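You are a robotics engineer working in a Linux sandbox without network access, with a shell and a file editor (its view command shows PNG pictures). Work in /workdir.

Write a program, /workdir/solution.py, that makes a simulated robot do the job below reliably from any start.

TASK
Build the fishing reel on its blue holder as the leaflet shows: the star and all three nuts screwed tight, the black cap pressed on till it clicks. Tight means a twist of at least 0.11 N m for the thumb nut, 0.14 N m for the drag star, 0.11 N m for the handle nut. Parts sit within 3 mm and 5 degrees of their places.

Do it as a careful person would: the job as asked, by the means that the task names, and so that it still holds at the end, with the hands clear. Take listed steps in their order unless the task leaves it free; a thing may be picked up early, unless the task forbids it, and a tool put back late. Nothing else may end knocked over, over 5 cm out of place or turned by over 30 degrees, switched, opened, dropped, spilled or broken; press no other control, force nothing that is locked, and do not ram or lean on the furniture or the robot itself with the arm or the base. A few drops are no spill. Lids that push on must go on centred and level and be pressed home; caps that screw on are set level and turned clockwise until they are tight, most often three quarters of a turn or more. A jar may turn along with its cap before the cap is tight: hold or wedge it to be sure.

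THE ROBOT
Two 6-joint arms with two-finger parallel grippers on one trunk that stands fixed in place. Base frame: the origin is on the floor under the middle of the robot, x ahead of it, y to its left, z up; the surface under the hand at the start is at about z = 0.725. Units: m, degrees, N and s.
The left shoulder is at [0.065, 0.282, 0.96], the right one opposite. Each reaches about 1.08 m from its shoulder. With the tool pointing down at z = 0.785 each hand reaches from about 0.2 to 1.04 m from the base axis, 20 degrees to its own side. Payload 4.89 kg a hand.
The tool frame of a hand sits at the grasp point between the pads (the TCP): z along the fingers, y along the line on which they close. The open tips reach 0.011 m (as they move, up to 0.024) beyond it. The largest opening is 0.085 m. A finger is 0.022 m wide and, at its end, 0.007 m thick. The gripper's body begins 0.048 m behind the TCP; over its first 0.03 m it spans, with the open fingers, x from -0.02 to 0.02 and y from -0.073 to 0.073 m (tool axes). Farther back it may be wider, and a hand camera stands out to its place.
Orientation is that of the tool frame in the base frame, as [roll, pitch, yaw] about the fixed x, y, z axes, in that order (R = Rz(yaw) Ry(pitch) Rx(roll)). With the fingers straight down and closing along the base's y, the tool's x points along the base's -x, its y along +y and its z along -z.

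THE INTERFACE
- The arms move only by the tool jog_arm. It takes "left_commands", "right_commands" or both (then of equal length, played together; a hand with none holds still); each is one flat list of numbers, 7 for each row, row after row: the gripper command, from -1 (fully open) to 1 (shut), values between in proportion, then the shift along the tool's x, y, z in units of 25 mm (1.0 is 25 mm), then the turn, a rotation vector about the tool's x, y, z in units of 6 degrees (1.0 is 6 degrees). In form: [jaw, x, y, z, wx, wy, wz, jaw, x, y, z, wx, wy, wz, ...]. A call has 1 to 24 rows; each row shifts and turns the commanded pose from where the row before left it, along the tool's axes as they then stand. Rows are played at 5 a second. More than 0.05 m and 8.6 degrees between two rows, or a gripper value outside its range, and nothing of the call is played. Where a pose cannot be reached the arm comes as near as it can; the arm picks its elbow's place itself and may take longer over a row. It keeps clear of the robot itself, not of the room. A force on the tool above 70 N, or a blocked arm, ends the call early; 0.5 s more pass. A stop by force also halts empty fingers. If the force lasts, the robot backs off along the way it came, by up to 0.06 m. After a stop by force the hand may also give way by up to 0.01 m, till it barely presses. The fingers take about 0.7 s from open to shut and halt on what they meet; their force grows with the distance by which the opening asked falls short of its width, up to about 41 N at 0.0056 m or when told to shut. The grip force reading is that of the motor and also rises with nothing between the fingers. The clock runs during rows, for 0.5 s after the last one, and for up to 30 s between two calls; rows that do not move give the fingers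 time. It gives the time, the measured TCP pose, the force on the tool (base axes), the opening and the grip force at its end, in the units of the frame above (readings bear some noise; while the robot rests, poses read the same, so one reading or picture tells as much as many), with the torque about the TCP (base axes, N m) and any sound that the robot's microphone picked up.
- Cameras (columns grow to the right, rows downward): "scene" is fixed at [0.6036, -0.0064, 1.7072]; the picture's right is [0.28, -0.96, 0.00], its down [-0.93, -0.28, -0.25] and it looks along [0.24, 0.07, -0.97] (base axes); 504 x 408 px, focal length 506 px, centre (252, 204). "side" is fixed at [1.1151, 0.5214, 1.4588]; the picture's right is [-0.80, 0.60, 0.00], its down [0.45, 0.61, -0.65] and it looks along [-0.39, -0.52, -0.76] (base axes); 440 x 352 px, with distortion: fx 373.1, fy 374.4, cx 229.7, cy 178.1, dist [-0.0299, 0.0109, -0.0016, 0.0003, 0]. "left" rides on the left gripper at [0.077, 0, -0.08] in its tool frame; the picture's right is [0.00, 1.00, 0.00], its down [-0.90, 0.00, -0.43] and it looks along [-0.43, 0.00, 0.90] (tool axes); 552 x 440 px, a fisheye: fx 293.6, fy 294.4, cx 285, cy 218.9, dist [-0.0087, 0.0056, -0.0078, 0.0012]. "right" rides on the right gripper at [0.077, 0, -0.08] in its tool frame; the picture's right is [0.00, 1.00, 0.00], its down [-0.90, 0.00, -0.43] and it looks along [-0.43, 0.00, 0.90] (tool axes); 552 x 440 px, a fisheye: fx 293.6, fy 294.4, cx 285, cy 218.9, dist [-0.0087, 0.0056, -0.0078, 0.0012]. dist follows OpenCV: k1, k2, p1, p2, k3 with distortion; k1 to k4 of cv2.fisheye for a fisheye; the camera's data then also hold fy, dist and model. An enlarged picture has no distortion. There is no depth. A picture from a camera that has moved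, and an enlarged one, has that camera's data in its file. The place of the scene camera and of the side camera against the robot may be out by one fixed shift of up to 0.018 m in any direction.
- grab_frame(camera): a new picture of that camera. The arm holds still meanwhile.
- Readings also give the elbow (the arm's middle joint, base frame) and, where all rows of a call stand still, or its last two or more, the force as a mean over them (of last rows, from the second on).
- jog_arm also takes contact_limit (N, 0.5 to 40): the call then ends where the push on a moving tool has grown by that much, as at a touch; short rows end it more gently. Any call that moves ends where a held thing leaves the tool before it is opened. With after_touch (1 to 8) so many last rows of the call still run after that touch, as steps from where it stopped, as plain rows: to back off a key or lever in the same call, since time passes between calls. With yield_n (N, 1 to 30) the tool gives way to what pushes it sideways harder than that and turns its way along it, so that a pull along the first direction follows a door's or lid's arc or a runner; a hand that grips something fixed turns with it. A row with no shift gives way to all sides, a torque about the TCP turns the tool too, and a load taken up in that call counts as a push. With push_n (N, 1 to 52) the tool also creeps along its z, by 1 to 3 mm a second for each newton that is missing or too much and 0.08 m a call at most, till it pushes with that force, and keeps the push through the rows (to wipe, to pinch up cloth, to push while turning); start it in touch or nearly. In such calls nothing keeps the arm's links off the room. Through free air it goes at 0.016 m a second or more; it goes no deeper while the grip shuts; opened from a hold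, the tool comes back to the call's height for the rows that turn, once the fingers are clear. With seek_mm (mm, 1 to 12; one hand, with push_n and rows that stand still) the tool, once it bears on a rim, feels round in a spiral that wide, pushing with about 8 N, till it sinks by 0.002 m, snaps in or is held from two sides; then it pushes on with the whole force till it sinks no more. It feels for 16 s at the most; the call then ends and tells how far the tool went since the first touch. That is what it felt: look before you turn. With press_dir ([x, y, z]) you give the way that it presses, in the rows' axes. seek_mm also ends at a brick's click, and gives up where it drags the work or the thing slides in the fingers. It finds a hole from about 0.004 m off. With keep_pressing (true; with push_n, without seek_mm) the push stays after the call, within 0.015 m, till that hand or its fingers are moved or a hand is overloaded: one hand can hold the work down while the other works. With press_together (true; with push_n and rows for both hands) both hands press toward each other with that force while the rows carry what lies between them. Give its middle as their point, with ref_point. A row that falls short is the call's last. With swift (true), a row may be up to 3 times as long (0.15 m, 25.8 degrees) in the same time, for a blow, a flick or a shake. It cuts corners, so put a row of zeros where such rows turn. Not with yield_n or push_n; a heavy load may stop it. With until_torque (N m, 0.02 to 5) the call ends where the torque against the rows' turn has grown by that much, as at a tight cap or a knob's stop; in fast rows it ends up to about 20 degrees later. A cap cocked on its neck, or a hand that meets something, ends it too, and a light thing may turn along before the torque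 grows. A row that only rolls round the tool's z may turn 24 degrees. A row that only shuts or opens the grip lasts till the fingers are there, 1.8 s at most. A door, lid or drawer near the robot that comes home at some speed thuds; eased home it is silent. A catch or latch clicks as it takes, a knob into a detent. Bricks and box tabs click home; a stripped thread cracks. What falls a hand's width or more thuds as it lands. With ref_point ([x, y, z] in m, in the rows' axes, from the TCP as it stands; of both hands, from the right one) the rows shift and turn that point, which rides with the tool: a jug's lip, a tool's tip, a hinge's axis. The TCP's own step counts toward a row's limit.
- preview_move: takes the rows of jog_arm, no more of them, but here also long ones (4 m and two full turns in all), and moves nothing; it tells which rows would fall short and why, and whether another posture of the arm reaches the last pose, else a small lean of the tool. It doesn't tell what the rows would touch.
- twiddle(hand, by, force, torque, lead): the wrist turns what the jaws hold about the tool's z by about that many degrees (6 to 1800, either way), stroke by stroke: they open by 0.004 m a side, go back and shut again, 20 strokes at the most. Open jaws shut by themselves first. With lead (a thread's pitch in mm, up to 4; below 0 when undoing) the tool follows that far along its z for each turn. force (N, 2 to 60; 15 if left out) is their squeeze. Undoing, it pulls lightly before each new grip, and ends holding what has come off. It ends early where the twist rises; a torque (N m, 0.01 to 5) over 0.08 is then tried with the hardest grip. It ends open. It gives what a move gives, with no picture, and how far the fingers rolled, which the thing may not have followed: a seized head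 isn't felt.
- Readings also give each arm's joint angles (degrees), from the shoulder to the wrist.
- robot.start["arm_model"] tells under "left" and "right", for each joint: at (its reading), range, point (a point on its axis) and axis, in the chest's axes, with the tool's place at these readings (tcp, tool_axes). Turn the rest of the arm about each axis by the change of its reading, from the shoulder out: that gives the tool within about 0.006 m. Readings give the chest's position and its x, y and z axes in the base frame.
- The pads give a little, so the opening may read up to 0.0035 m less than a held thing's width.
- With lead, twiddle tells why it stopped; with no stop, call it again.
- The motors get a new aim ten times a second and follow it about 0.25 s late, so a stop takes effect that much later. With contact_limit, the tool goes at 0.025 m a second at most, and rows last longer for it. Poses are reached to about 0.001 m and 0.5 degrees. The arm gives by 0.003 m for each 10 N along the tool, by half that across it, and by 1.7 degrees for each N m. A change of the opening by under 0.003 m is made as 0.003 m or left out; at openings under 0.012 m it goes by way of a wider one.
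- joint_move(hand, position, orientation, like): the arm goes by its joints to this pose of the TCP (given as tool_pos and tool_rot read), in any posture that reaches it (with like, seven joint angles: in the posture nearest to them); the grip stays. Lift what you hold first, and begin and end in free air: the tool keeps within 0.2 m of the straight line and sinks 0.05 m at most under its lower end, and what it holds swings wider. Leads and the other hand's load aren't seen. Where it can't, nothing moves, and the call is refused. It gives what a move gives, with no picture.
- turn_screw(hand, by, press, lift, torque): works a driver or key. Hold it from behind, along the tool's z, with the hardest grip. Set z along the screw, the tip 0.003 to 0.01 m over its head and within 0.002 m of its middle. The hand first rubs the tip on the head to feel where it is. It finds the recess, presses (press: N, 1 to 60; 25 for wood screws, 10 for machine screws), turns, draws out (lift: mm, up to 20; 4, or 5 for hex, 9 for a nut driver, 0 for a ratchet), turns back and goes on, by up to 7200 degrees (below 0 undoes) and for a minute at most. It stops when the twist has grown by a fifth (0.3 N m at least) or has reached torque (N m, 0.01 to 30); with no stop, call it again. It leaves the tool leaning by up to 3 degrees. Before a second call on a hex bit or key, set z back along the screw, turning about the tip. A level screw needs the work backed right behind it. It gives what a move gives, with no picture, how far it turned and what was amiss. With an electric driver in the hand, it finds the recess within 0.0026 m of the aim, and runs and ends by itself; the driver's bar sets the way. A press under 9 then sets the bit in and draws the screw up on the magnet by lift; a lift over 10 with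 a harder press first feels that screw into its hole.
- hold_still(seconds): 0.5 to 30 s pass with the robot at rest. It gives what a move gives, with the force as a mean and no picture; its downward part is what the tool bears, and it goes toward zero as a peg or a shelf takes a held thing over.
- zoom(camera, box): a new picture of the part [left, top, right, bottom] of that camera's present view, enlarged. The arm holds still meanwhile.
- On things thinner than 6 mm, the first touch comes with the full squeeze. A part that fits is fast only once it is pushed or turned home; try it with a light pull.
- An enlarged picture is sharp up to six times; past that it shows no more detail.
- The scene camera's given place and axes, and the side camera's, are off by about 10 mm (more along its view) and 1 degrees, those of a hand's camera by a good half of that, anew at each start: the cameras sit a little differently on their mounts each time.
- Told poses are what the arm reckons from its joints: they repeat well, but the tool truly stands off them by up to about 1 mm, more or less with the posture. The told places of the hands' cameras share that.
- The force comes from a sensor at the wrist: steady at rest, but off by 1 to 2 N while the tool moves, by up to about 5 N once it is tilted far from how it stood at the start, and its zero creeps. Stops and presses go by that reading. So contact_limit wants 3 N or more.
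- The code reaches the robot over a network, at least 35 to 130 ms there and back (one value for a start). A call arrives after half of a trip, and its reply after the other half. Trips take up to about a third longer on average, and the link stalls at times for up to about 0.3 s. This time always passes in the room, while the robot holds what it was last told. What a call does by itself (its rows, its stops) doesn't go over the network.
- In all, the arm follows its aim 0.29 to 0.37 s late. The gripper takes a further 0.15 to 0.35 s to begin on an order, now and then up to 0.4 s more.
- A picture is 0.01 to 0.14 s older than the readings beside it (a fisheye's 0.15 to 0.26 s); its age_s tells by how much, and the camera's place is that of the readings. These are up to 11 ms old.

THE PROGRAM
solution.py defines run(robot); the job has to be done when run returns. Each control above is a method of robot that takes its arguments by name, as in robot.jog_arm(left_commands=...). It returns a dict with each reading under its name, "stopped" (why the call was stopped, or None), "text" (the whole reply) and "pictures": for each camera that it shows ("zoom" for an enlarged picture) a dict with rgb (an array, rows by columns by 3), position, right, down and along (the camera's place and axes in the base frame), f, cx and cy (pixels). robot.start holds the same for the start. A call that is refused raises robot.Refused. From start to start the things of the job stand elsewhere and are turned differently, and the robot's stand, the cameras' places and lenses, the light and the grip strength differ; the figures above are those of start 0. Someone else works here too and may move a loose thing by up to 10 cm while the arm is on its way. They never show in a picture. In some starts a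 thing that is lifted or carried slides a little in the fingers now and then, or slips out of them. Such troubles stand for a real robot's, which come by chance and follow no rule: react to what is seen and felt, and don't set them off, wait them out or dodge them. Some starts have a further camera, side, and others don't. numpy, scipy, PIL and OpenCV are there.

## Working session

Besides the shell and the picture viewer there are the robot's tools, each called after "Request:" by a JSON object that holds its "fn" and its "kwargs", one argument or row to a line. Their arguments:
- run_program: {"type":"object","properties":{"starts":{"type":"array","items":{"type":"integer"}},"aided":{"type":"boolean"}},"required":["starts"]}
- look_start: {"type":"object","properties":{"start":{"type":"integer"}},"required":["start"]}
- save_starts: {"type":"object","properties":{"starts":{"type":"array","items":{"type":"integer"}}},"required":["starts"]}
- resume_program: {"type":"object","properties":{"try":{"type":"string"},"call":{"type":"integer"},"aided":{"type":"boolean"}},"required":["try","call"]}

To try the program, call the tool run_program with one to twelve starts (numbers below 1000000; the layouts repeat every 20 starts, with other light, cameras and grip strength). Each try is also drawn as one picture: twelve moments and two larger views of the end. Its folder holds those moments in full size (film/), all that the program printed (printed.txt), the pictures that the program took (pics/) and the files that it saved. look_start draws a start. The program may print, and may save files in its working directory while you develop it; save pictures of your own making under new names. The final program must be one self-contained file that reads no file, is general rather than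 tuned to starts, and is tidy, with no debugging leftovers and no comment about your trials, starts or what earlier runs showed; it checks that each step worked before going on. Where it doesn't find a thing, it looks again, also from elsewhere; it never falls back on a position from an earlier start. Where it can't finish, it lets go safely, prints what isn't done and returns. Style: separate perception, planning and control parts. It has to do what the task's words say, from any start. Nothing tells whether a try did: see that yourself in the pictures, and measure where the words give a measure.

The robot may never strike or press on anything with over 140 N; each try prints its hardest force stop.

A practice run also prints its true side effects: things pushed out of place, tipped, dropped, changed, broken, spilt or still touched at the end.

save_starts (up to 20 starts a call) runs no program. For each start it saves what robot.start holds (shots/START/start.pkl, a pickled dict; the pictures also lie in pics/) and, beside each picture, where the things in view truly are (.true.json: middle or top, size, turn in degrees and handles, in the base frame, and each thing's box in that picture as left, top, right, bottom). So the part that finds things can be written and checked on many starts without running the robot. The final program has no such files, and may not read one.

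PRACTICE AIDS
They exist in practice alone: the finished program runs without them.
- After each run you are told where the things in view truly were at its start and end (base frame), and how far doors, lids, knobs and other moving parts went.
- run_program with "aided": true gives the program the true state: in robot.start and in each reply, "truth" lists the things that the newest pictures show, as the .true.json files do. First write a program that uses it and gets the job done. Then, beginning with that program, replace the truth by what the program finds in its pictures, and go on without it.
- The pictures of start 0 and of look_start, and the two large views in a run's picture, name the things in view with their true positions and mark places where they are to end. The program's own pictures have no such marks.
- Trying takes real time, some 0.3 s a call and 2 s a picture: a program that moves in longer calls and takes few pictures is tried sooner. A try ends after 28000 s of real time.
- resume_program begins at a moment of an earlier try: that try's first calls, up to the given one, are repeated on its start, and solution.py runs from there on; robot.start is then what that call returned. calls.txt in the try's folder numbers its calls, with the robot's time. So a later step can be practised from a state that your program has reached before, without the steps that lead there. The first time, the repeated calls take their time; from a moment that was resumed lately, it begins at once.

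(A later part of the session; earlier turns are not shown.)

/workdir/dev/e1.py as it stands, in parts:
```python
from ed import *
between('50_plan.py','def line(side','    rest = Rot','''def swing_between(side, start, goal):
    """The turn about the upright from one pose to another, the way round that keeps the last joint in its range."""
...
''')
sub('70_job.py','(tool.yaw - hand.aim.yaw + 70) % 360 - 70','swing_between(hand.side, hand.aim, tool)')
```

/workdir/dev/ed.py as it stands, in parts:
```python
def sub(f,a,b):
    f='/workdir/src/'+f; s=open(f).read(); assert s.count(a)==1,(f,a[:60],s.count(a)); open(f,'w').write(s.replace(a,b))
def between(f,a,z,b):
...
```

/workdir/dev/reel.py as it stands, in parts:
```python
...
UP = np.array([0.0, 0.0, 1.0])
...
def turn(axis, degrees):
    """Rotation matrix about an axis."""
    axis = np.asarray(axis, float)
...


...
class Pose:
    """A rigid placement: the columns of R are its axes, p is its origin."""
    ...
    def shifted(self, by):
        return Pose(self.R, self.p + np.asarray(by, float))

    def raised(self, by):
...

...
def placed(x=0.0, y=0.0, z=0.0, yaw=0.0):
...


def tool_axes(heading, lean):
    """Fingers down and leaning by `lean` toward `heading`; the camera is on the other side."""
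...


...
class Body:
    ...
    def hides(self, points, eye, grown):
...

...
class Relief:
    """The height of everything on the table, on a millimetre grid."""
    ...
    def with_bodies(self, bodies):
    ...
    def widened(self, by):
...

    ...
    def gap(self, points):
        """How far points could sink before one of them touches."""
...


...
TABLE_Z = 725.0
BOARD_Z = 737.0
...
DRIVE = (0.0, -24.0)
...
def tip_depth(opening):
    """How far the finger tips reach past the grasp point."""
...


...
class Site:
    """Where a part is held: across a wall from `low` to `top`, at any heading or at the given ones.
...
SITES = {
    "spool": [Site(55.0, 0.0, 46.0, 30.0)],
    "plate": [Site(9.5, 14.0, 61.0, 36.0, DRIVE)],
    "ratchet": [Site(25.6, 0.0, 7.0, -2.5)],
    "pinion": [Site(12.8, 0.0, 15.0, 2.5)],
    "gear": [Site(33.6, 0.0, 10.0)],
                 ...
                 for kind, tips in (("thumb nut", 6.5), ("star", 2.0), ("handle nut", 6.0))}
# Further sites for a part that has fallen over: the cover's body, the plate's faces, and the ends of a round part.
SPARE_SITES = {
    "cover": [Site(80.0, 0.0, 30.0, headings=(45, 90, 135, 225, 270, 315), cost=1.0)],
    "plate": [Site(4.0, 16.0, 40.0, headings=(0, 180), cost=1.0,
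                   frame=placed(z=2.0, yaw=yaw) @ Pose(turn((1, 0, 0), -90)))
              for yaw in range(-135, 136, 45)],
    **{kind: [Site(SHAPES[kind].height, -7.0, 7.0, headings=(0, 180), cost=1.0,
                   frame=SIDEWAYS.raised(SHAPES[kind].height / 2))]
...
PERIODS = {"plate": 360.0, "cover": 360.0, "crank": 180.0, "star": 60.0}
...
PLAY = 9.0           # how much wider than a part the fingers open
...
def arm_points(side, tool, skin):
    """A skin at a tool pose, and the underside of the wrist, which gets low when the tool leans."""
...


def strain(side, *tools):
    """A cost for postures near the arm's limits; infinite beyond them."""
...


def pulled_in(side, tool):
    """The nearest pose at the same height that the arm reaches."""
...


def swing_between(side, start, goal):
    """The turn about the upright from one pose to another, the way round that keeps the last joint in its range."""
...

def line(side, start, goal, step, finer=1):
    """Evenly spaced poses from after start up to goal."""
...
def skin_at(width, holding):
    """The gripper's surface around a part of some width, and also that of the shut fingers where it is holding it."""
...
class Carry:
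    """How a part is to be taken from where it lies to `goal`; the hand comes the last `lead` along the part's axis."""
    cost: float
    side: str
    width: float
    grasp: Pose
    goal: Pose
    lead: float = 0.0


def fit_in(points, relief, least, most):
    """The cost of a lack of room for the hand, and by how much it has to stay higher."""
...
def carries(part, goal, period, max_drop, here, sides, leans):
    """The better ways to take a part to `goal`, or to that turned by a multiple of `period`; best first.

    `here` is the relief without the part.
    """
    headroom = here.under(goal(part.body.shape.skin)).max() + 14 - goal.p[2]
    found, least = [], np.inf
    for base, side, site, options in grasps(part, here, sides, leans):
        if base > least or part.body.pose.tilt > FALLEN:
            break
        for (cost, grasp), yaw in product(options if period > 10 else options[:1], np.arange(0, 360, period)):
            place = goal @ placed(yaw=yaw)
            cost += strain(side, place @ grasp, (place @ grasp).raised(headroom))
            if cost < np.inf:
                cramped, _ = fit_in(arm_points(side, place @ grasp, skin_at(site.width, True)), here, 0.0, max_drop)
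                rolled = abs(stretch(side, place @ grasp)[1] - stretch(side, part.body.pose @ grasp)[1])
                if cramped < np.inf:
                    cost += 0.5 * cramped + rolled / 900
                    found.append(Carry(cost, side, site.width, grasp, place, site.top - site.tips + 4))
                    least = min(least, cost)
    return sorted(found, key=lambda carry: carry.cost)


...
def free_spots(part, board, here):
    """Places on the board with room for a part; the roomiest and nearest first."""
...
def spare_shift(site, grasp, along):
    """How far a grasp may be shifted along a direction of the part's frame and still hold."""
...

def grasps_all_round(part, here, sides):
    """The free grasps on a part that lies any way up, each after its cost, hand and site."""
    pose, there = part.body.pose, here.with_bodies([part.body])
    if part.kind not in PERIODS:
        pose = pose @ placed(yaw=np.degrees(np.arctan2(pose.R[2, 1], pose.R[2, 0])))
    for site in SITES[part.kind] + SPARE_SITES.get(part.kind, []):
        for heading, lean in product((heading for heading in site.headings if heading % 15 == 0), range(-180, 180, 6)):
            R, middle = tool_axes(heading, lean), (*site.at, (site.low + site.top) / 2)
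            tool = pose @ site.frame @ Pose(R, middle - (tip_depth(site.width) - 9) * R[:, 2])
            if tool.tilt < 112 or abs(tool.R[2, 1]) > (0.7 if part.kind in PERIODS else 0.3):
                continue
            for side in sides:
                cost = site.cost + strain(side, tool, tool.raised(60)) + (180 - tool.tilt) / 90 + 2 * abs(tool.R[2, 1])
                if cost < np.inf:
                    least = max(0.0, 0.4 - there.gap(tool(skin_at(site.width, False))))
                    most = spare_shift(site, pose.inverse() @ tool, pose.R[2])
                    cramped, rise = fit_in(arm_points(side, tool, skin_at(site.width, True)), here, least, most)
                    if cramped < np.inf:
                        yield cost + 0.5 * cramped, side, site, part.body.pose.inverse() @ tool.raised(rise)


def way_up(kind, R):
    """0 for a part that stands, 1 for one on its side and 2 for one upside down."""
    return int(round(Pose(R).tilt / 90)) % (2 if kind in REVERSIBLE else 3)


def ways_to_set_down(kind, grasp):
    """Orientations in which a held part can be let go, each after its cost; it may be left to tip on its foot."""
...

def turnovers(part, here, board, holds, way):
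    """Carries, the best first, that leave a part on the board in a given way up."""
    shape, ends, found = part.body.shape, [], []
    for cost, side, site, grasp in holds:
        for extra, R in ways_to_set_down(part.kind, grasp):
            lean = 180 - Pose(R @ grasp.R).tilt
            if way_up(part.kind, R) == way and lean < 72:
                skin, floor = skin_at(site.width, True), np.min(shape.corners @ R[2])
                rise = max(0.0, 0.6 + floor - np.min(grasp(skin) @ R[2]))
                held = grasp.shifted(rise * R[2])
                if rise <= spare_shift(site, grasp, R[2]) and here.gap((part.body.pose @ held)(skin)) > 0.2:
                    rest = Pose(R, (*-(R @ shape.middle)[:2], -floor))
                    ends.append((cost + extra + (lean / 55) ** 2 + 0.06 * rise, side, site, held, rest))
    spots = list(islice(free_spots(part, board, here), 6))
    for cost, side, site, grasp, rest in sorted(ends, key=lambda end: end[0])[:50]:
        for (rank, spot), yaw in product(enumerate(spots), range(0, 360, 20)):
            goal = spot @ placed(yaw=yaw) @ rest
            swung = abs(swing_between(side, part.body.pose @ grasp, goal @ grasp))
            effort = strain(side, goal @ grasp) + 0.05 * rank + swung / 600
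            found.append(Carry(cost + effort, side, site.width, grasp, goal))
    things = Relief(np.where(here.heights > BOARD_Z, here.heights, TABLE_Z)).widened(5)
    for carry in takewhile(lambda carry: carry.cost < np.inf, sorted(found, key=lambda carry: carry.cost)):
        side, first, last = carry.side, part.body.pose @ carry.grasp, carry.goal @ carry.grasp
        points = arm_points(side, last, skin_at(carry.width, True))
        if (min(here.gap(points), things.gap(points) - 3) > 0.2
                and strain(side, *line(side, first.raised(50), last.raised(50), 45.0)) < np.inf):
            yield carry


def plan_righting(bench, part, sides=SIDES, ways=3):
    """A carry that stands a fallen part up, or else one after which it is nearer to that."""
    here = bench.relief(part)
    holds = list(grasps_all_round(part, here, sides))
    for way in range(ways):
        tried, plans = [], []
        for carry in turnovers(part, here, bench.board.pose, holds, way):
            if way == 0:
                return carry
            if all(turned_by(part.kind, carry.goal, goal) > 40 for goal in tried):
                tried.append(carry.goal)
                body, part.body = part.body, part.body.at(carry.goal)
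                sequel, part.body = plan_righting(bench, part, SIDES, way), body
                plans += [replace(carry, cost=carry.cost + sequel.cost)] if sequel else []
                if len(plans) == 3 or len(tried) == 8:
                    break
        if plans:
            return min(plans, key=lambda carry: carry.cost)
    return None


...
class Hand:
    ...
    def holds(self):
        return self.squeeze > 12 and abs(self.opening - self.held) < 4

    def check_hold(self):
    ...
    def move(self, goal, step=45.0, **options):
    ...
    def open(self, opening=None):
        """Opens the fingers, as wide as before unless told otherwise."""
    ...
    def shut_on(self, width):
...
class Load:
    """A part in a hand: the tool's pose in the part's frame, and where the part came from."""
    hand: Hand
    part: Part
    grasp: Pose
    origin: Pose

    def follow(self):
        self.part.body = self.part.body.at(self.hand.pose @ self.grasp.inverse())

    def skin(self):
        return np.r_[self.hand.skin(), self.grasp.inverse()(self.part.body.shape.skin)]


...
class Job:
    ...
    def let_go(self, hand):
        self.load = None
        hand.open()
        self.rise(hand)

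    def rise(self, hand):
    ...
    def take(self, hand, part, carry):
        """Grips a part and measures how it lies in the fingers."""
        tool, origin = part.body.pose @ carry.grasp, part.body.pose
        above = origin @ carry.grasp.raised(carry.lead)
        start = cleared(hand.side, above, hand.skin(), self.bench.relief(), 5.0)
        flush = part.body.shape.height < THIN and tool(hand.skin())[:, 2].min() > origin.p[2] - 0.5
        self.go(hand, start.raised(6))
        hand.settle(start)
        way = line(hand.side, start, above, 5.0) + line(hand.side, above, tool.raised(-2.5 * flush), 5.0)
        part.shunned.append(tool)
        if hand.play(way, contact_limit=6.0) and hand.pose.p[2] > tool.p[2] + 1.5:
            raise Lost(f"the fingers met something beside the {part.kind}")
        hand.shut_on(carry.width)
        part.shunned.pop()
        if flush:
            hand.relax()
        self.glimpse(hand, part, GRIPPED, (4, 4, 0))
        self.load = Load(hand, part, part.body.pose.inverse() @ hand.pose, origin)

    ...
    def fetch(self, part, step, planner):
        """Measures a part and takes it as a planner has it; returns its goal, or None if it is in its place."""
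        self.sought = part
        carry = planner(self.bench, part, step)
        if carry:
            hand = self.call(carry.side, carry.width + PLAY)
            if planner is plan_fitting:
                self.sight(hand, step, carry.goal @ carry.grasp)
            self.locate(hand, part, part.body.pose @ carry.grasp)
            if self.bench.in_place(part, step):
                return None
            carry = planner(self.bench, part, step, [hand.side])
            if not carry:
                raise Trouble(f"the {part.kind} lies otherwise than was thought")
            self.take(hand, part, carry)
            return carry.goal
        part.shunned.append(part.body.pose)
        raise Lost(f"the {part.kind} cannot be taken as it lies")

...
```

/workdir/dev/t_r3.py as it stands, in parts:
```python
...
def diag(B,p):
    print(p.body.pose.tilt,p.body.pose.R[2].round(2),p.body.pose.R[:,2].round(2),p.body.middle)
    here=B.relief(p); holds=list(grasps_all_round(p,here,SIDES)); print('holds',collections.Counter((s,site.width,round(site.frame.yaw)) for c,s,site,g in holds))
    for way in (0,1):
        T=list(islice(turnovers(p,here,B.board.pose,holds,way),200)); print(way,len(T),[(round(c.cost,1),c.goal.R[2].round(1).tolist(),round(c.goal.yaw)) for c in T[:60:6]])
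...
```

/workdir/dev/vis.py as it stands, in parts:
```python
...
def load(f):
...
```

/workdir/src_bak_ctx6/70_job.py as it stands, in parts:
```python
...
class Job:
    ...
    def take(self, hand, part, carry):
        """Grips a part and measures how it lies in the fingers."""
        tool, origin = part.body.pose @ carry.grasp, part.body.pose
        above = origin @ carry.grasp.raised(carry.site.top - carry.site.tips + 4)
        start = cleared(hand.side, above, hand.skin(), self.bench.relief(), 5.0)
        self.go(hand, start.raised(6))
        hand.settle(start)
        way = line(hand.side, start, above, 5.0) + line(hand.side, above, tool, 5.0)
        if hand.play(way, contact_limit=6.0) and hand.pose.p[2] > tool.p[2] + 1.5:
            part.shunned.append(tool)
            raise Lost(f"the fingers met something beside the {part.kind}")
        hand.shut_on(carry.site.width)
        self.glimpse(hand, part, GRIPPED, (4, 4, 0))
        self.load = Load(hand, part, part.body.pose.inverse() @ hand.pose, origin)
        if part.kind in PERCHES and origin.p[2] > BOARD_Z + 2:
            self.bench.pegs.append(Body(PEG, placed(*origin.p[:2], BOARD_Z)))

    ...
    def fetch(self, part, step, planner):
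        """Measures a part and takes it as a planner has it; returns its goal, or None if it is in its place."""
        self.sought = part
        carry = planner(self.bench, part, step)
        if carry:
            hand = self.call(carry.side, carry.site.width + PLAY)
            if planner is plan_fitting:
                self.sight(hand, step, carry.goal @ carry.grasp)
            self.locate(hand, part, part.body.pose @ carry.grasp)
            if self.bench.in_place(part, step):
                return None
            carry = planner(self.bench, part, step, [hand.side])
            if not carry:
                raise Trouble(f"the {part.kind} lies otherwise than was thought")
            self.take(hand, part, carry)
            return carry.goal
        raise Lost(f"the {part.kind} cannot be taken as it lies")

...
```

```bash
cd /workdir/dev; python3 - <<'E'
from ed import *
sub('20_shapes.py','''# Further sites for a part that has fallen over: the cover's body, the plate's faces, and the ends of a round part.
''','''# Further sites for a fallen part: the cover's body, the plate's shaft end and faces, and the ends of a round part.
''')
sub('20_shapes.py','''    "plate": [Site(4.0, 16.0, 40.0, headings=(0, 180), cost=1.0,
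                   frame=placed(z=2.0, yaw=yaw) @ Pose(turn((1, 0, 0), -90)))
              for yaw in range(-135, 136, 45)],
''','''    "plate": [Site(9.5, 36.0, 61.0, at=DRIVE, cost=0.1)]
             + [Site(4.0, 16.0, 40.0, headings=(0, 180), cost=1.0,
                     frame=placed(z=2.0, yaw=yaw) @ Pose(turn((1, 0, 0), -90))) for yaw in range(-135, 136, 45)],
''')
sub('50_plan.py','''    """How a part is to be taken from where it lies to `goal`; the hand comes the last `lead` along the part's axis."""
    cost: float
    side: str
    width: float
    grasp: Pose
    goal: Pose
    lead: float = 0.0
''','''    """How a part is to be taken from where it lies to `goal`.

    `grasp` is the tool's pose in the part's frame; the hand comes from there shifted by `lead`, and leaves that way.
    """
    cost: float
    side: str
    site: Site
    grasp: Pose
    lead: np.ndarray
    goal: Pose = None
''')
sub('50_plan.py','''Carry(cost, side, site.width, grasp, place, site.top - site.tips + 4))''','''Carry(cost, side, site, grasp, (site.top - site.tips + 4) * UP, place))''')
between('50_plan.py','def grasps_all_round(','def way_up(','''def free_hold(part, side, site, tool, here, there):
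    """The cost, grasp and lead with which the hand gets round a part, from above or else along its fingers.

    `here` is the relief without the part, and `there` that with it.
    """
    skin, inverse = skin_at(site.width, False), part.body.pose.inverse()
    most, points = spare_shift(site, inverse @ tool, inverse.R @ UP), arm_points(side, tool, skin_at(site.width, True))
    for length in (0.0, 30.0):
        lead = -length * tool.R[:, 2]
        cramped, rise = fit_in(points, here, max(0.0, 0.4 - there.gap(tool(skin) + lead)), most)
        fingers = tool.raised(rise)(skin)
        if cramped < np.inf and not (length and part.body.hides(fingers, fingers + lead, 1.5).any()):
            return 0.5 * cramped + length / 100, inverse @ tool.raised(rise), inverse.R @ lead
    return np.inf, None, None


def grasps_all_round(part, here, sides):
    """The free grasps on a part that lies any way up, as carries without a goal."""
    pose, there = part.body.pose, here.with_bodies([part.body])
    if part.kind not in PERIODS:
        pose = pose @ placed(yaw=np.degrees(np.arctan2(pose.R[2, 1], pose.R[2, 0])))
    for site in SITES[part.kind] + SPARE_SITES.get(part.kind, []):
        for heading, lean in product((heading for heading in site.headings if heading % 15 == 0), range(-180, 180, 6)):
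            R, middle = tool_axes(heading, lean), (*site.at, (site.low + site.top) / 2)
            tool = pose @ site.frame @ Pose(R, middle - (tip_depth(site.width) - 9) * R[:, 2])
            if tool.tilt < 112 or abs(tool.R[2, 1]) > (0.7 if part.kind in PERIODS else 0.3):
                continue
            for side in sides:
                cost = site.cost + strain(side, tool, tool.raised(60)) + (180 - tool.tilt) / 90 + 2 * abs(tool.R[2, 1])
                if cost < np.inf:
                    cramped, grasp, lead = free_hold(part, side, site, tool, here, there)
                    if grasp:
                        yield Carry(cost + cramped, side, site, grasp, lead)


''')
between('50_plan.py','def turnovers(','def plan_righting(','''def turnovers(part, here, board, holds, way):
    """Carries, the best first, that leave a part on the board in a given way up."""
    shape, ends, found = part.body.shape, [], []
    for hold in holds:
        for extra, R in ways_to_set_down(part.kind, hold.grasp):
            lean = 180 - Pose(R @ hold.grasp.R).tilt
            if way_up(part.kind, R) == way and lean < 72:
                skin, floor = skin_at(hold.site.width, True), np.min(shape.corners @ R[2])
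                rise = max(0.0, 0.6 + floor - np.min(hold.grasp(skin) @ R[2]))
                grasp, rest = hold.grasp.shifted(rise * R[2]), Pose(R, (*-(R @ shape.middle)[:2], -floor))
                if rise <= spare_shift(hold.site, hold.grasp, R[2]) and here.gap((part.body.pose @ grasp)(skin)) > 0.2:
                    cost = hold.cost + extra + (lean / 55) ** 2 + 0.06 * rise
                    ends.append(replace(hold, cost=cost, grasp=grasp, goal=rest))
    spots = list(islice(free_spots(part, board, here), 6))
    for end in sorted(ends, key=lambda carry: carry.cost)[:50]:
        for (rank, spot), yaw in product(enumerate(spots), range(0, 360, 20)):
            goal = spot @ placed(yaw=yaw) @ end.goal
            swung = abs(swing_between(end.side, part.body.pose @ end.grasp, goal @ end.grasp))
            effort = strain(end.side, goal @ end.grasp) + 0.05 * rank + swung / 600
            found.append(replace(end, cost=end.cost + effort, goal=goal))
    things = Relief(np.where(here.heights > BOARD_Z, here.heights, TABLE_Z)).widened(5)
    for carry in takewhile(lambda carry: carry.cost < np.inf, sorted(found, key=lambda carry: carry.cost)):
        side, first, last = carry.side, part.body.pose @ carry.grasp, carry.goal @ carry.grasp
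        points = arm_points(side, last, skin_at(carry.site.width, True))
        points = np.r_[points, points + carry.goal.R @ carry.lead]
        if (min(here.gap(points), things.gap(points) - 3) > 0.2
                and strain(side, *line(side, first.raised(50), last.raised(50), 45.0)) < np.inf):
            yield carry


''')
sub('70_job.py','''    """A part in a hand: the tool's pose in the part's frame, and where the part came from."""
    hand: Hand
    part: Part
    grasp: Pose
    origin: Pose
''','''    """A part in a hand: the tool's pose and its way out in the part's frame, and where the part came from."""
    hand: Hand
    part: Part
    grasp: Pose
    lead: np.ndarray
    origin: Pose
''')
sub('70_job.py','''        self.load = None
        hand.open()
        self.rise(hand)
''','''        load, self.load = self.load, None
        hand.open()
        if load and load.hand is hand:
            hand.move(pulled_in(hand.side, hand.aim.shifted(load.part.body.pose.R @ load.lead)), 10.0)
        self.rise(hand)
''')
sub('70_job.py','origin @ carry.grasp.raised(carry.lead)','origin @ carry.grasp.shifted(carry.lead)')
sub('70_job.py','hand.shut_on(carry.width)','hand.shut_on(carry.site.width)')
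sub('70_job.py','part.body.pose.inverse() @ hand.pose, origin)','part.body.pose.inverse() @ hand.pose, carry.lead, origin)')
sub('70_job.py','carry.width + PLAY','carry.site.width + PLAY')
sub('60_control.py','abs(self.opening - self.held) < 4\n','abs(self.opening - self.held) < min(4.0, 0.6 * self.held)\n')
E
sh build.sh; sed -i 's/c\.width/c.site.width/' t_right.py; sed -i "s/collections.Counter((s,site.width,round(site.frame.yaw)) for c,s,site,g in holds)/collections.Counter((h.side,h.site.width,round(h.site.frame.yaw),round(np.linalg.norm(h.lead))) for h in holds)/" t_r3.py; grep -n "\.width" reel.py | grep -v site.width; python3 t_r3.py; time python3 t_right.py plate 40 v | cut -c1-130; grep -h " jog1 .* g[2-4][0-9]" ../runs/025_start12*/log.txt | grep -o " w[0-9.]*" | sort | uniq -c | sort -k1 -n -r | head -30 | tr '\n' ' '
```

```text
1438:        points = arm_points(side, last, skin_at(carry.width, True))
2021:        hand.shut_on(carry.width)
2098:            hand = self.call(carry.side, carry.width + PLAY)
106.42921912253246 [-0.95  0.14 -0.28] [ 0.93  0.23 -0.28] [663.27 179.13 751.76]
holds Counter()
0 0 []
1 0 []
129.71598386792954 [ 0.03 -0.77 -0.64] [ 0.38 -0.67 -0.64] [714.64 -85.65 748.07]
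holds Counter()
0 0 []
1 0 []
    100  w14.8      99  w16.0      96  w15.7      73  w15.6      68  w50.0      34  w16.1      29  w15.1      23  w50.1      23  w49.9      22  w15.2      16  w30.0      12  w29.6      11  w14.7      11  w0.0      10  w17.5      10  w15.0       9  w56.0       9  w30.1       9  w10.1       8  w34.0       8  w33.9       8  w29.7       8  w29.0       8  w28.9       8  w23.9       6  w29.1       6  w17.9       6  w17.6       6  w12.9       5  w55.8 Traceback (most recent call last):
  File "<stdin>", line 2, in <module>
  File "/workdir/dev/ed.py", line 2, in sub
    f='/workdir/src/'+f; s=open(f).read(); assert s.count(a)==1,(f,a[:60],s.count(a)); open(f,'w').write(s.replace(a,b))
                                                  ^^^^^^^^^^^^^
AssertionError: ('/workdir/src/20_shapes.py', "# Further sites for a part that has fallen over: the cover's", 0)
multiprocessing.pool.RemoteTraceback: 
"""
Traceback (most recent call last):
  File "/workdir/dev/t_right.py", line 26, in one
    out+=f' [{c.side[0]} w{c.site.width:.0f} {L(a)}>{L(z)} t{c.goal.tilt:.0f} c{c.cost:.1f}]'
                           ^^^^^^
AttributeError: 'Carry' object has no attribute 'site'. Did you mean: 'side'?
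"""

The above exception was the direct cause of the following exception:

Traceback (most recent call last):
  File "/workdir/dev/t_right.py", line 33, in <module>
    with mp.Pool(2) as P: R=[r for r in P.map(one,range(int(sys.argv[2])),1) if r]
                                        ~~~~~^^^^^^^^^^^^^^^^^^^^^^^^^^^^^^^
AttributeError: 'Carry' object has no attribute 'site'

real	0m25.709s
user	0m49.459s
sys	0m0.571s
```

```bash
cd /workdir/dev; grep -l "^SPARE_SITES" ../src/*; python3 - <<'E'
from ed import *
sub('25_steps.py','''# Further sites for a part that has fallen over: the cover's body, the plate's faces, and the ends of a round part.
''','''# Further sites for a fallen part: the cover's body, the plate's shaft end and faces, and the ends of a round part.
''')
sub('25_steps.py','''    "plate": [Site(4.0, 16.0, 40.0, headings=(0, 180), cost=1.0,
                   frame=placed(z=2.0, yaw=yaw) @ Pose(turn((1, 0, 0), -90)))
              for yaw in range(-135, 136, 45)],
''','''    "plate": [Site(9.5, 36.0, 61.0, at=DRIVE, cost=0.1)]
             + [Site(4.0, 16.0, 40.0, headings=(0, 180), cost=1.0,
                     frame=placed(z=2.0, yaw=yaw) @ Pose(turn((1, 0, 0), -90))) for yaw in range(-135, 136, 45)],
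''')
sub('50_plan.py','''    """How a part is to be taken from where it lies to `goal`; the hand comes the last `lead` along the part's axis."""
    cost: float
    side: str
    width: float
    grasp: Pose
    goal: Pose
    lead: float = 0.0
''','''    """How a part is to be taken from where it lies to `goal`.

    `grasp` is the tool's pose in the part's frame; the hand comes from there shifted by `lead`, and leaves that way.
    """
    cost: float
    side: str
    site: Site
    grasp: Pose
    lead: np.ndarray
    goal: Pose = None
''')
sub('50_plan.py','''Carry(cost, side, site.width, grasp, place, site.top - site.tips + 4))''','''Carry(cost, side, site, grasp, (site.top - site.tips + 4) * UP, place))''')
between('50_plan.py','def grasps_all_round(','def way_up(','''def free_hold(part, side, site, tool, here, there):
    """The cost, grasp and lead with which the hand gets round a part, from above or else along its fingers.

    `here` is the relief without the part, and `there` that with it.
    """
    skin, inverse = skin_at(site.width, False), part.body.pose.inverse()
    most, points = spare_shift(site, inverse @ tool, inverse.R @ UP), arm_points(side, tool, skin_at(site.width, True))
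    for length in (0.0, 30.0):
        lead = -length * tool.R[:, 2]
        cramped, rise = fit_in(points, here, max(0.0, 0.4 - there.gap(tool(skin) + lead)), most)
        fingers = tool.raised(rise)(skin)
        if cramped < np.inf and not (length and part.body.hides(fingers, fingers + lead, 1.5).any()):
            return 0.5 * cramped + length / 100, inverse @ tool.raised(rise), inverse.R @ lead
    return np.inf, None, None


def grasps_all_round(part, here, sides):
    """The free grasps on a part that lies any way up, as carries without a goal."""
    pose, there = part.body.pose, here.with_bodies([part.body])
    if part.kind not in PERIODS:
        pose = pose @ placed(yaw=np.degrees(np.arctan2(pose.R[2, 1], pose.R[2, 0])))
    for site in SITES[part.kind] + SPARE_SITES.get(part.kind, []):
        for heading, lean in product((heading for heading in site.headings if heading % 15 == 0), range(-180, 180, 6)):
            R, middle = tool_axes(heading, lean), (*site.at, (site.low + site.top) / 2)
            tool = pose @ site.frame @ Pose(R, middle - (tip_depth(site.width) - 9) * R[:, 2])
            if tool.tilt < 112 or abs(tool.R[2, 1]) > (0.7 if part.kind in PERIODS else 0.3):
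                continue
            for side in sides:
                cost = site.cost + strain(side, tool, tool.raised(60)) + (180 - tool.tilt) / 90 + 2 * abs(tool.R[2, 1])
                if cost < np.inf:
                    cramped, grasp, lead = free_hold(part, side, site, tool, here, there)
                    if grasp:
                        yield Carry(cost + cramped, side, site, grasp, lead)


''')
between('50_plan.py','def turnovers(','def plan_righting(','''def turnovers(part, here, board, holds, way):
    """Carries, the best first, that leave a part on the board in a given way up."""
    shape, ends, found = part.body.shape, [], []
    for hold in holds:
        for extra, R in ways_to_set_down(part.kind, hold.grasp):
            lean = 180 - Pose(R @ hold.grasp.R).tilt
            if way_up(part.kind, R) == way and lean < 72:
                skin, floor = skin_at(hold.site.width, True), np.min(shape.corners @ R[2])
                rise = max(0.0, 0.6 + floor - np.min(hold.grasp(skin) @ R[2]))
                grasp, rest = hold.grasp.shifted(rise * R[2]), Pose(R, (*-(R @ shape.middle)[:2], -floor))
                if rise <= spare_shift(hold.site, hold.grasp, R[2]) and here.gap((part.body.pose @ grasp)(skin)) > 0.2:
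                    cost = hold.cost + extra + (lean / 55) ** 2 + 0.06 * rise
                    ends.append(replace(hold, cost=cost, grasp=grasp, goal=rest))
    spots = list(islice(free_spots(part, board, here), 6))
    for end in sorted(ends, key=lambda carry: carry.cost)[:50]:
        for (rank, spot), yaw in product(enumerate(spots), range(0, 360, 20)):
            goal = spot @ placed(yaw=yaw) @ end.goal
            swung = abs(swing_between(end.side, part.body.pose @ end.grasp, goal @ end.grasp))
            effort = strain(end.side, goal @ end.grasp) + 0.05 * rank + swung / 600
            found.append(replace(end, cost=end.cost + effort, goal=goal))
    things = Relief(np.where(here.heights > BOARD_Z, here.heights, TABLE_Z)).widened(5)
    for carry in takewhile(lambda carry: carry.cost < np.inf, sorted(found, key=lambda carry: carry.cost)):
        side, first, last = carry.side, part.body.pose @ carry.grasp, carry.goal @ carry.grasp
        points = arm_points(side, last, skin_at(carry.site.width, True))
        points = np.r_[points, points + carry.goal.R @ carry.lead]
        if (min(here.gap(points), things.gap(points) - 3) > 0.2
                and strain(side, *line(side, first.raised(50), last.raised(50), 45.0)) < np.inf):
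            yield carry


''')
sub('70_job.py','''    """A part in a hand: the tool's pose in the part's frame, and where the part came from."""
    hand: Hand
    part: Part
    grasp: Pose
    origin: Pose
''','''    """A part in a hand: the tool's pose and its way out in the part's frame, and where the part came from."""
    hand: Hand
    part: Part
    grasp: Pose
    lead: np.ndarray
    origin: Pose
''')
sub('70_job.py','''        self.load = None
        hand.open()
        self.rise(hand)
''','''        load, self.load = self.load, None
        hand.open()
        if load and load.hand is hand:
            hand.move(pulled_in(hand.side, hand.aim.shifted(load.part.body.pose.R @ load.lead)), 10.0)
        self.rise(hand)
''')
sub('70_job.py','origin @ carry.grasp.raised(carry.lead)','origin @ carry.grasp.shifted(carry.lead)')
sub('70_job.py','hand.shut_on(carry.width)','hand.shut_on(carry.site.width)')
sub('70_job.py','part.body.pose.inverse() @ hand.pose, origin)','part.body.pose.inverse() @ hand.pose, carry.lead, origin)')
sub('70_job.py','carry.width + PLAY','carry.site.width + PLAY')
sub('60_control.py','abs(self.opening - self.held) < 4\n','abs(self.opening - self.held) < min(4.0, 0.6 * self.held)\n')
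E
sh build.sh; grep -n "\.width" reel.py | grep -v site.width; python3 t_r3.py; time python3 t_right.py plate 40 v | cut -c1-130
```

```text
../src/25_steps.py
106.42921912253246 [-0.95  0.14 -0.28] [ 0.93  0.23 -0.28] [663.27 179.13 751.76]
holds Counter({('left', 4.0, 90, 30): 44, ('left', 4.0, 45, 30): 36, ('left', 4.0, 135, 30): 29, ('right', 4.0, 90, 30): 24, ('right', 4.0, 135, 30): 23, ('left', 4.0, 0, 30): 19, ('right', 4.0, 45, 30): 16})
0 0 []
1 200 [(np.float64(2.6), [-0.8, 0.4, -0.3], -162), (np.float64(2.6), [-0.8, 0.4, -0.3], -162), (np.float64(2.6), [-0.8, 0.4, -0.3], 178), (np.float64(2.6), [-0.8, 0.4, -0.3], -142), (np.float64(2.6), [-0.8, 0.4, -0.3], 158), (np.float64(2.6), [-0.8, 0.4, -0.3], 158), (np.float64(2.7), [-0.8, 0.4, -0.3], 158), (np.float64(2.7), [-0.8, 0.4, -0.3], -162), (np.float64(2.7), [-0.7, 0.7, -0.3], -165), (np.float64(2.7), [-0.7, 0.7, -0.3], 175)]
129.71598386792954 [ 0.03 -0.77 -0.64] [ 0.38 -0.67 -0.64] [714.64 -85.65 748.07]
holds Counter({('right', 9.5, 0, 30): 153, ('left', 9.5, 0, 30): 61, ('right', 9.5, 0, 0): 36, ('right', 4.0, -135, 30): 13, ('left', 4.0, -135, 30): 10, ('left', 4.0, -90, 30): 10, ('left', 9.5, 0, 0): 6, ('right', 4.0, -90, 30): 6, ('right', 4.0, 135, 30): 6})
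0 200 [(np.float64(2.3), [-0.0, -0.3, 1.0], -80), (np.float64(2.4), [-0.0, -0.3, 1.0], -60), (np.float64(2.4), [-0.0, -0.3, 1.0], -80), (np.float64(2.5), [-0.0, -0.3, 1.0], -120), (np.float64(2.5), [-0.0, -0.3, 1.0], -100), (np.float64(2.5), [-0.0, -0.3, 1.0], -60), (np.float64(2.5), [-0.0, -0.3, 1.0], -100), (np.float64(2.5), [-0.0, -0.3, 1.0], -140), (np.float64(2.6), [0.1, -0.3, 1.0], -119), (np.float64(2.6), [-0.0, -0.3, 1.0], 180)]
1 200 [(np.float64(0.5), [0.0, -0.8, -0.6], -100), (np.float64(0.6), [0.0, -0.8, -0.6], -140), (np.float64(0.6), [0.0, -0.8, -0.6], -140), (np.float64(0.6), [0.0, -0.8, -0.6], -80), (np.float64(0.6), [0.0, -0.8, -0.6], -120), (np.float64(0.6), [0.0, -0.8, -0.6], -60), (np.float64(0.6), [0.0, -0.8, -0.6], -158), (np.float64(0.7), [0.0, -0.8, -0.6], -100), (np.float64(0.7), [0.0, -0.8, -0.6], -118), (np.float64(0.7), [0.0, -0.8, -0.6], 160)]
ok  0 L12 plate at [ 30. 123.] t106 foot 35: [l w10 -40>50 t16 c2.0] cpu 4
ok  1 L5 plate at [ 35. 111.] t106 foot 29: [l w4 16>16 t106 c4.5] [l w10 40>-50 t16 c2.2] cpu 17
ok  2 L8 plate at [ 90. 217.] t106 foot -96: [l w10 46>-44 t16 c2.2] cpu 3
ok  3 L10 plate at [ 66. 219.] t109 foot -120: [l w10 38>-56 t16 c2.4] cpu 3
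ok  4 L14 plate at [ 58. 101.] t106 foot -19: [l w10 -46>44 t16 c2.2] cpu 2
ok  5 L3 plate at [  4. 144.] t109 foot -78: [l w10 56>-38 t16 c2.3] cpu 4
ok  6 L10 plate at [-119. -131.] t109 foot -4: [l w10 -50>44 t16 c2.2] cpu 7
ok  7 L15 plate at [ -48. -127.] t109 foot 127: [r w10 56>-38 t16 c2.1] cpu 3
ok  8 L3 plate at [ 86. 185.] t109 foot -74: [l w10 67>-26 t16 c2.2] cpu 4
ok  9 L1 plate at [ 63. 179.] t130 foot 163: [r w10 48>-70 t32 c6.1] cpu 3
ok  10 L9 plate at [-136. -152.] t106 foot -23: [l w10 -52>38 t16 c1.9] cpu 6
ok  11 L16 plate at [87. 60.] t106 foot 129: [r w4 30>30 t106 c10.3] [r w10 -30>64 t32 c5.8] cpu 4
ok  12 L11 plate at [ 86. 104.] t109 foot 96: [l w10 18>-64 t32 c3.8] cpu 4
ok  13 L18 plate at [-101. -117.] t109 foot 135: [r w10 56>-38 t16 c2.0] cpu 5
ok  14 L11 plate at [-111.  107.] t130 foot 33: [l w10 -58>56 t16 c2.7] cpu 6
ok  15 L8 plate at [ -66. -155.] t106 foot -140: [r w10 34>-56 t16 c2.1] cpu 4
ok  16 L9 plate at [ 62. 179.] t106 foot 6: [l w10 -46>44 t16 c1.9] cpu 3
ok  17 L15 plate at [-141.  -94.] t106 foot 71: [r w10 64>-26 t16 c1.9] cpu 5
ok  18 L10 plate at [ -76. -161.] t110 foot -121: [r w10 44>-50 t16 c2.2] cpu 5
ok  19 L14 plate at [ 65. 141.] t109 foot -46: [l w10 62>-32 t16 c2.4] cpu 3
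ok  20 L3 plate at [ 42. 141.] t110 foot 19: [l w10 62>-32 t16 c2.4] cpu 4
ok  21 L9 plate at [-32.  82.] t106 foot -159: [l w10 34>-56 t16 c2.0] cpu 4
ok  22 L4 plate at [ 30. 136.] t106 foot 68: [l w10 34>-56 t16 c2.3] cpu 3
ok  23 L19 plate at [ 59. 100.] t130 foot 12: [l w10 -54>62 t16 c3.3] cpu 3
ok  24 L2 plate at [ 57. 194.] t130 foot 169: [l w10 61>-70 t32 c5.7] cpu 2
ok  25 L4 plate at [-26. -77.] t130 foot -23: [l w10 -52>62 t16 c2.8] cpu 5
ok  26 L6 plate at [58. 56.] t109 foot -5: [l w10 -40>56 t16 c2.9] cpu 4
ok  27 L19 plate at [ 87. 119.] t130 foot -137: [l w10 59>-62 t16 c3.8] cpu 3
ok  28 L1 plate at [  16. -118.] t106 foot -127: [l w4 -18>-18 t106 c4.0] [l w10 64>-26 t16 c1.7] cpu 16
ok  29 L19 plate at [-96.  58.] t130 foot 33: [l w10 64>-50 t16 c2.6] cpu 6
ok  30 L5 plate at [-99. -39.] t106 foot 154: [l w10 16>-58 t32 c2.9] cpu 4
ok  31 L18 plate at [ 17. 202.] t130 foot -15: [l w10 -46>68 t16 c2.8] cpu 5
ok  32 L11 plate at [ 37. 147.] t110 foot -20: [l w10 -44>50 t16 c2.4] cpu 5
ok  33 L7 plate at [-13. 119.] t130 foot 47: [l w10 65>-50 t16 c2.9] cpu 4
ok  34 L1 plate at [ 91. 178.] t106 foot -131: [l w10 16>-58 t32 c3.0] cpu 3
ok  35 L9 plate at [ 56. 168.] t109 foot -8: [l w10 -50>44 t16 c2.3] cpu 4
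ok  36 L5 plate at [ 34. 159.] t110 foot 136: [l w10 14>-64 t32 c3.2] cpu 4
ok  37 L15 plate at [-43. -97.] t130 foot -61: [r w10 66>-50 t16 c3.1] cpu 4
ok  38 L1 plate at [ 38. 186.] t130 foot -17: [l w10 -46>68 t16 c2.9] cpu 5
ok  39 L9 plate at [ 80. 102.] t106 foot 134: [l w10 -4>70 t32 c3.8] cpu 3
40 40 [ 0 37  3]
real	1m40.831s
user	3m17.769s
sys	0m0.923s
```

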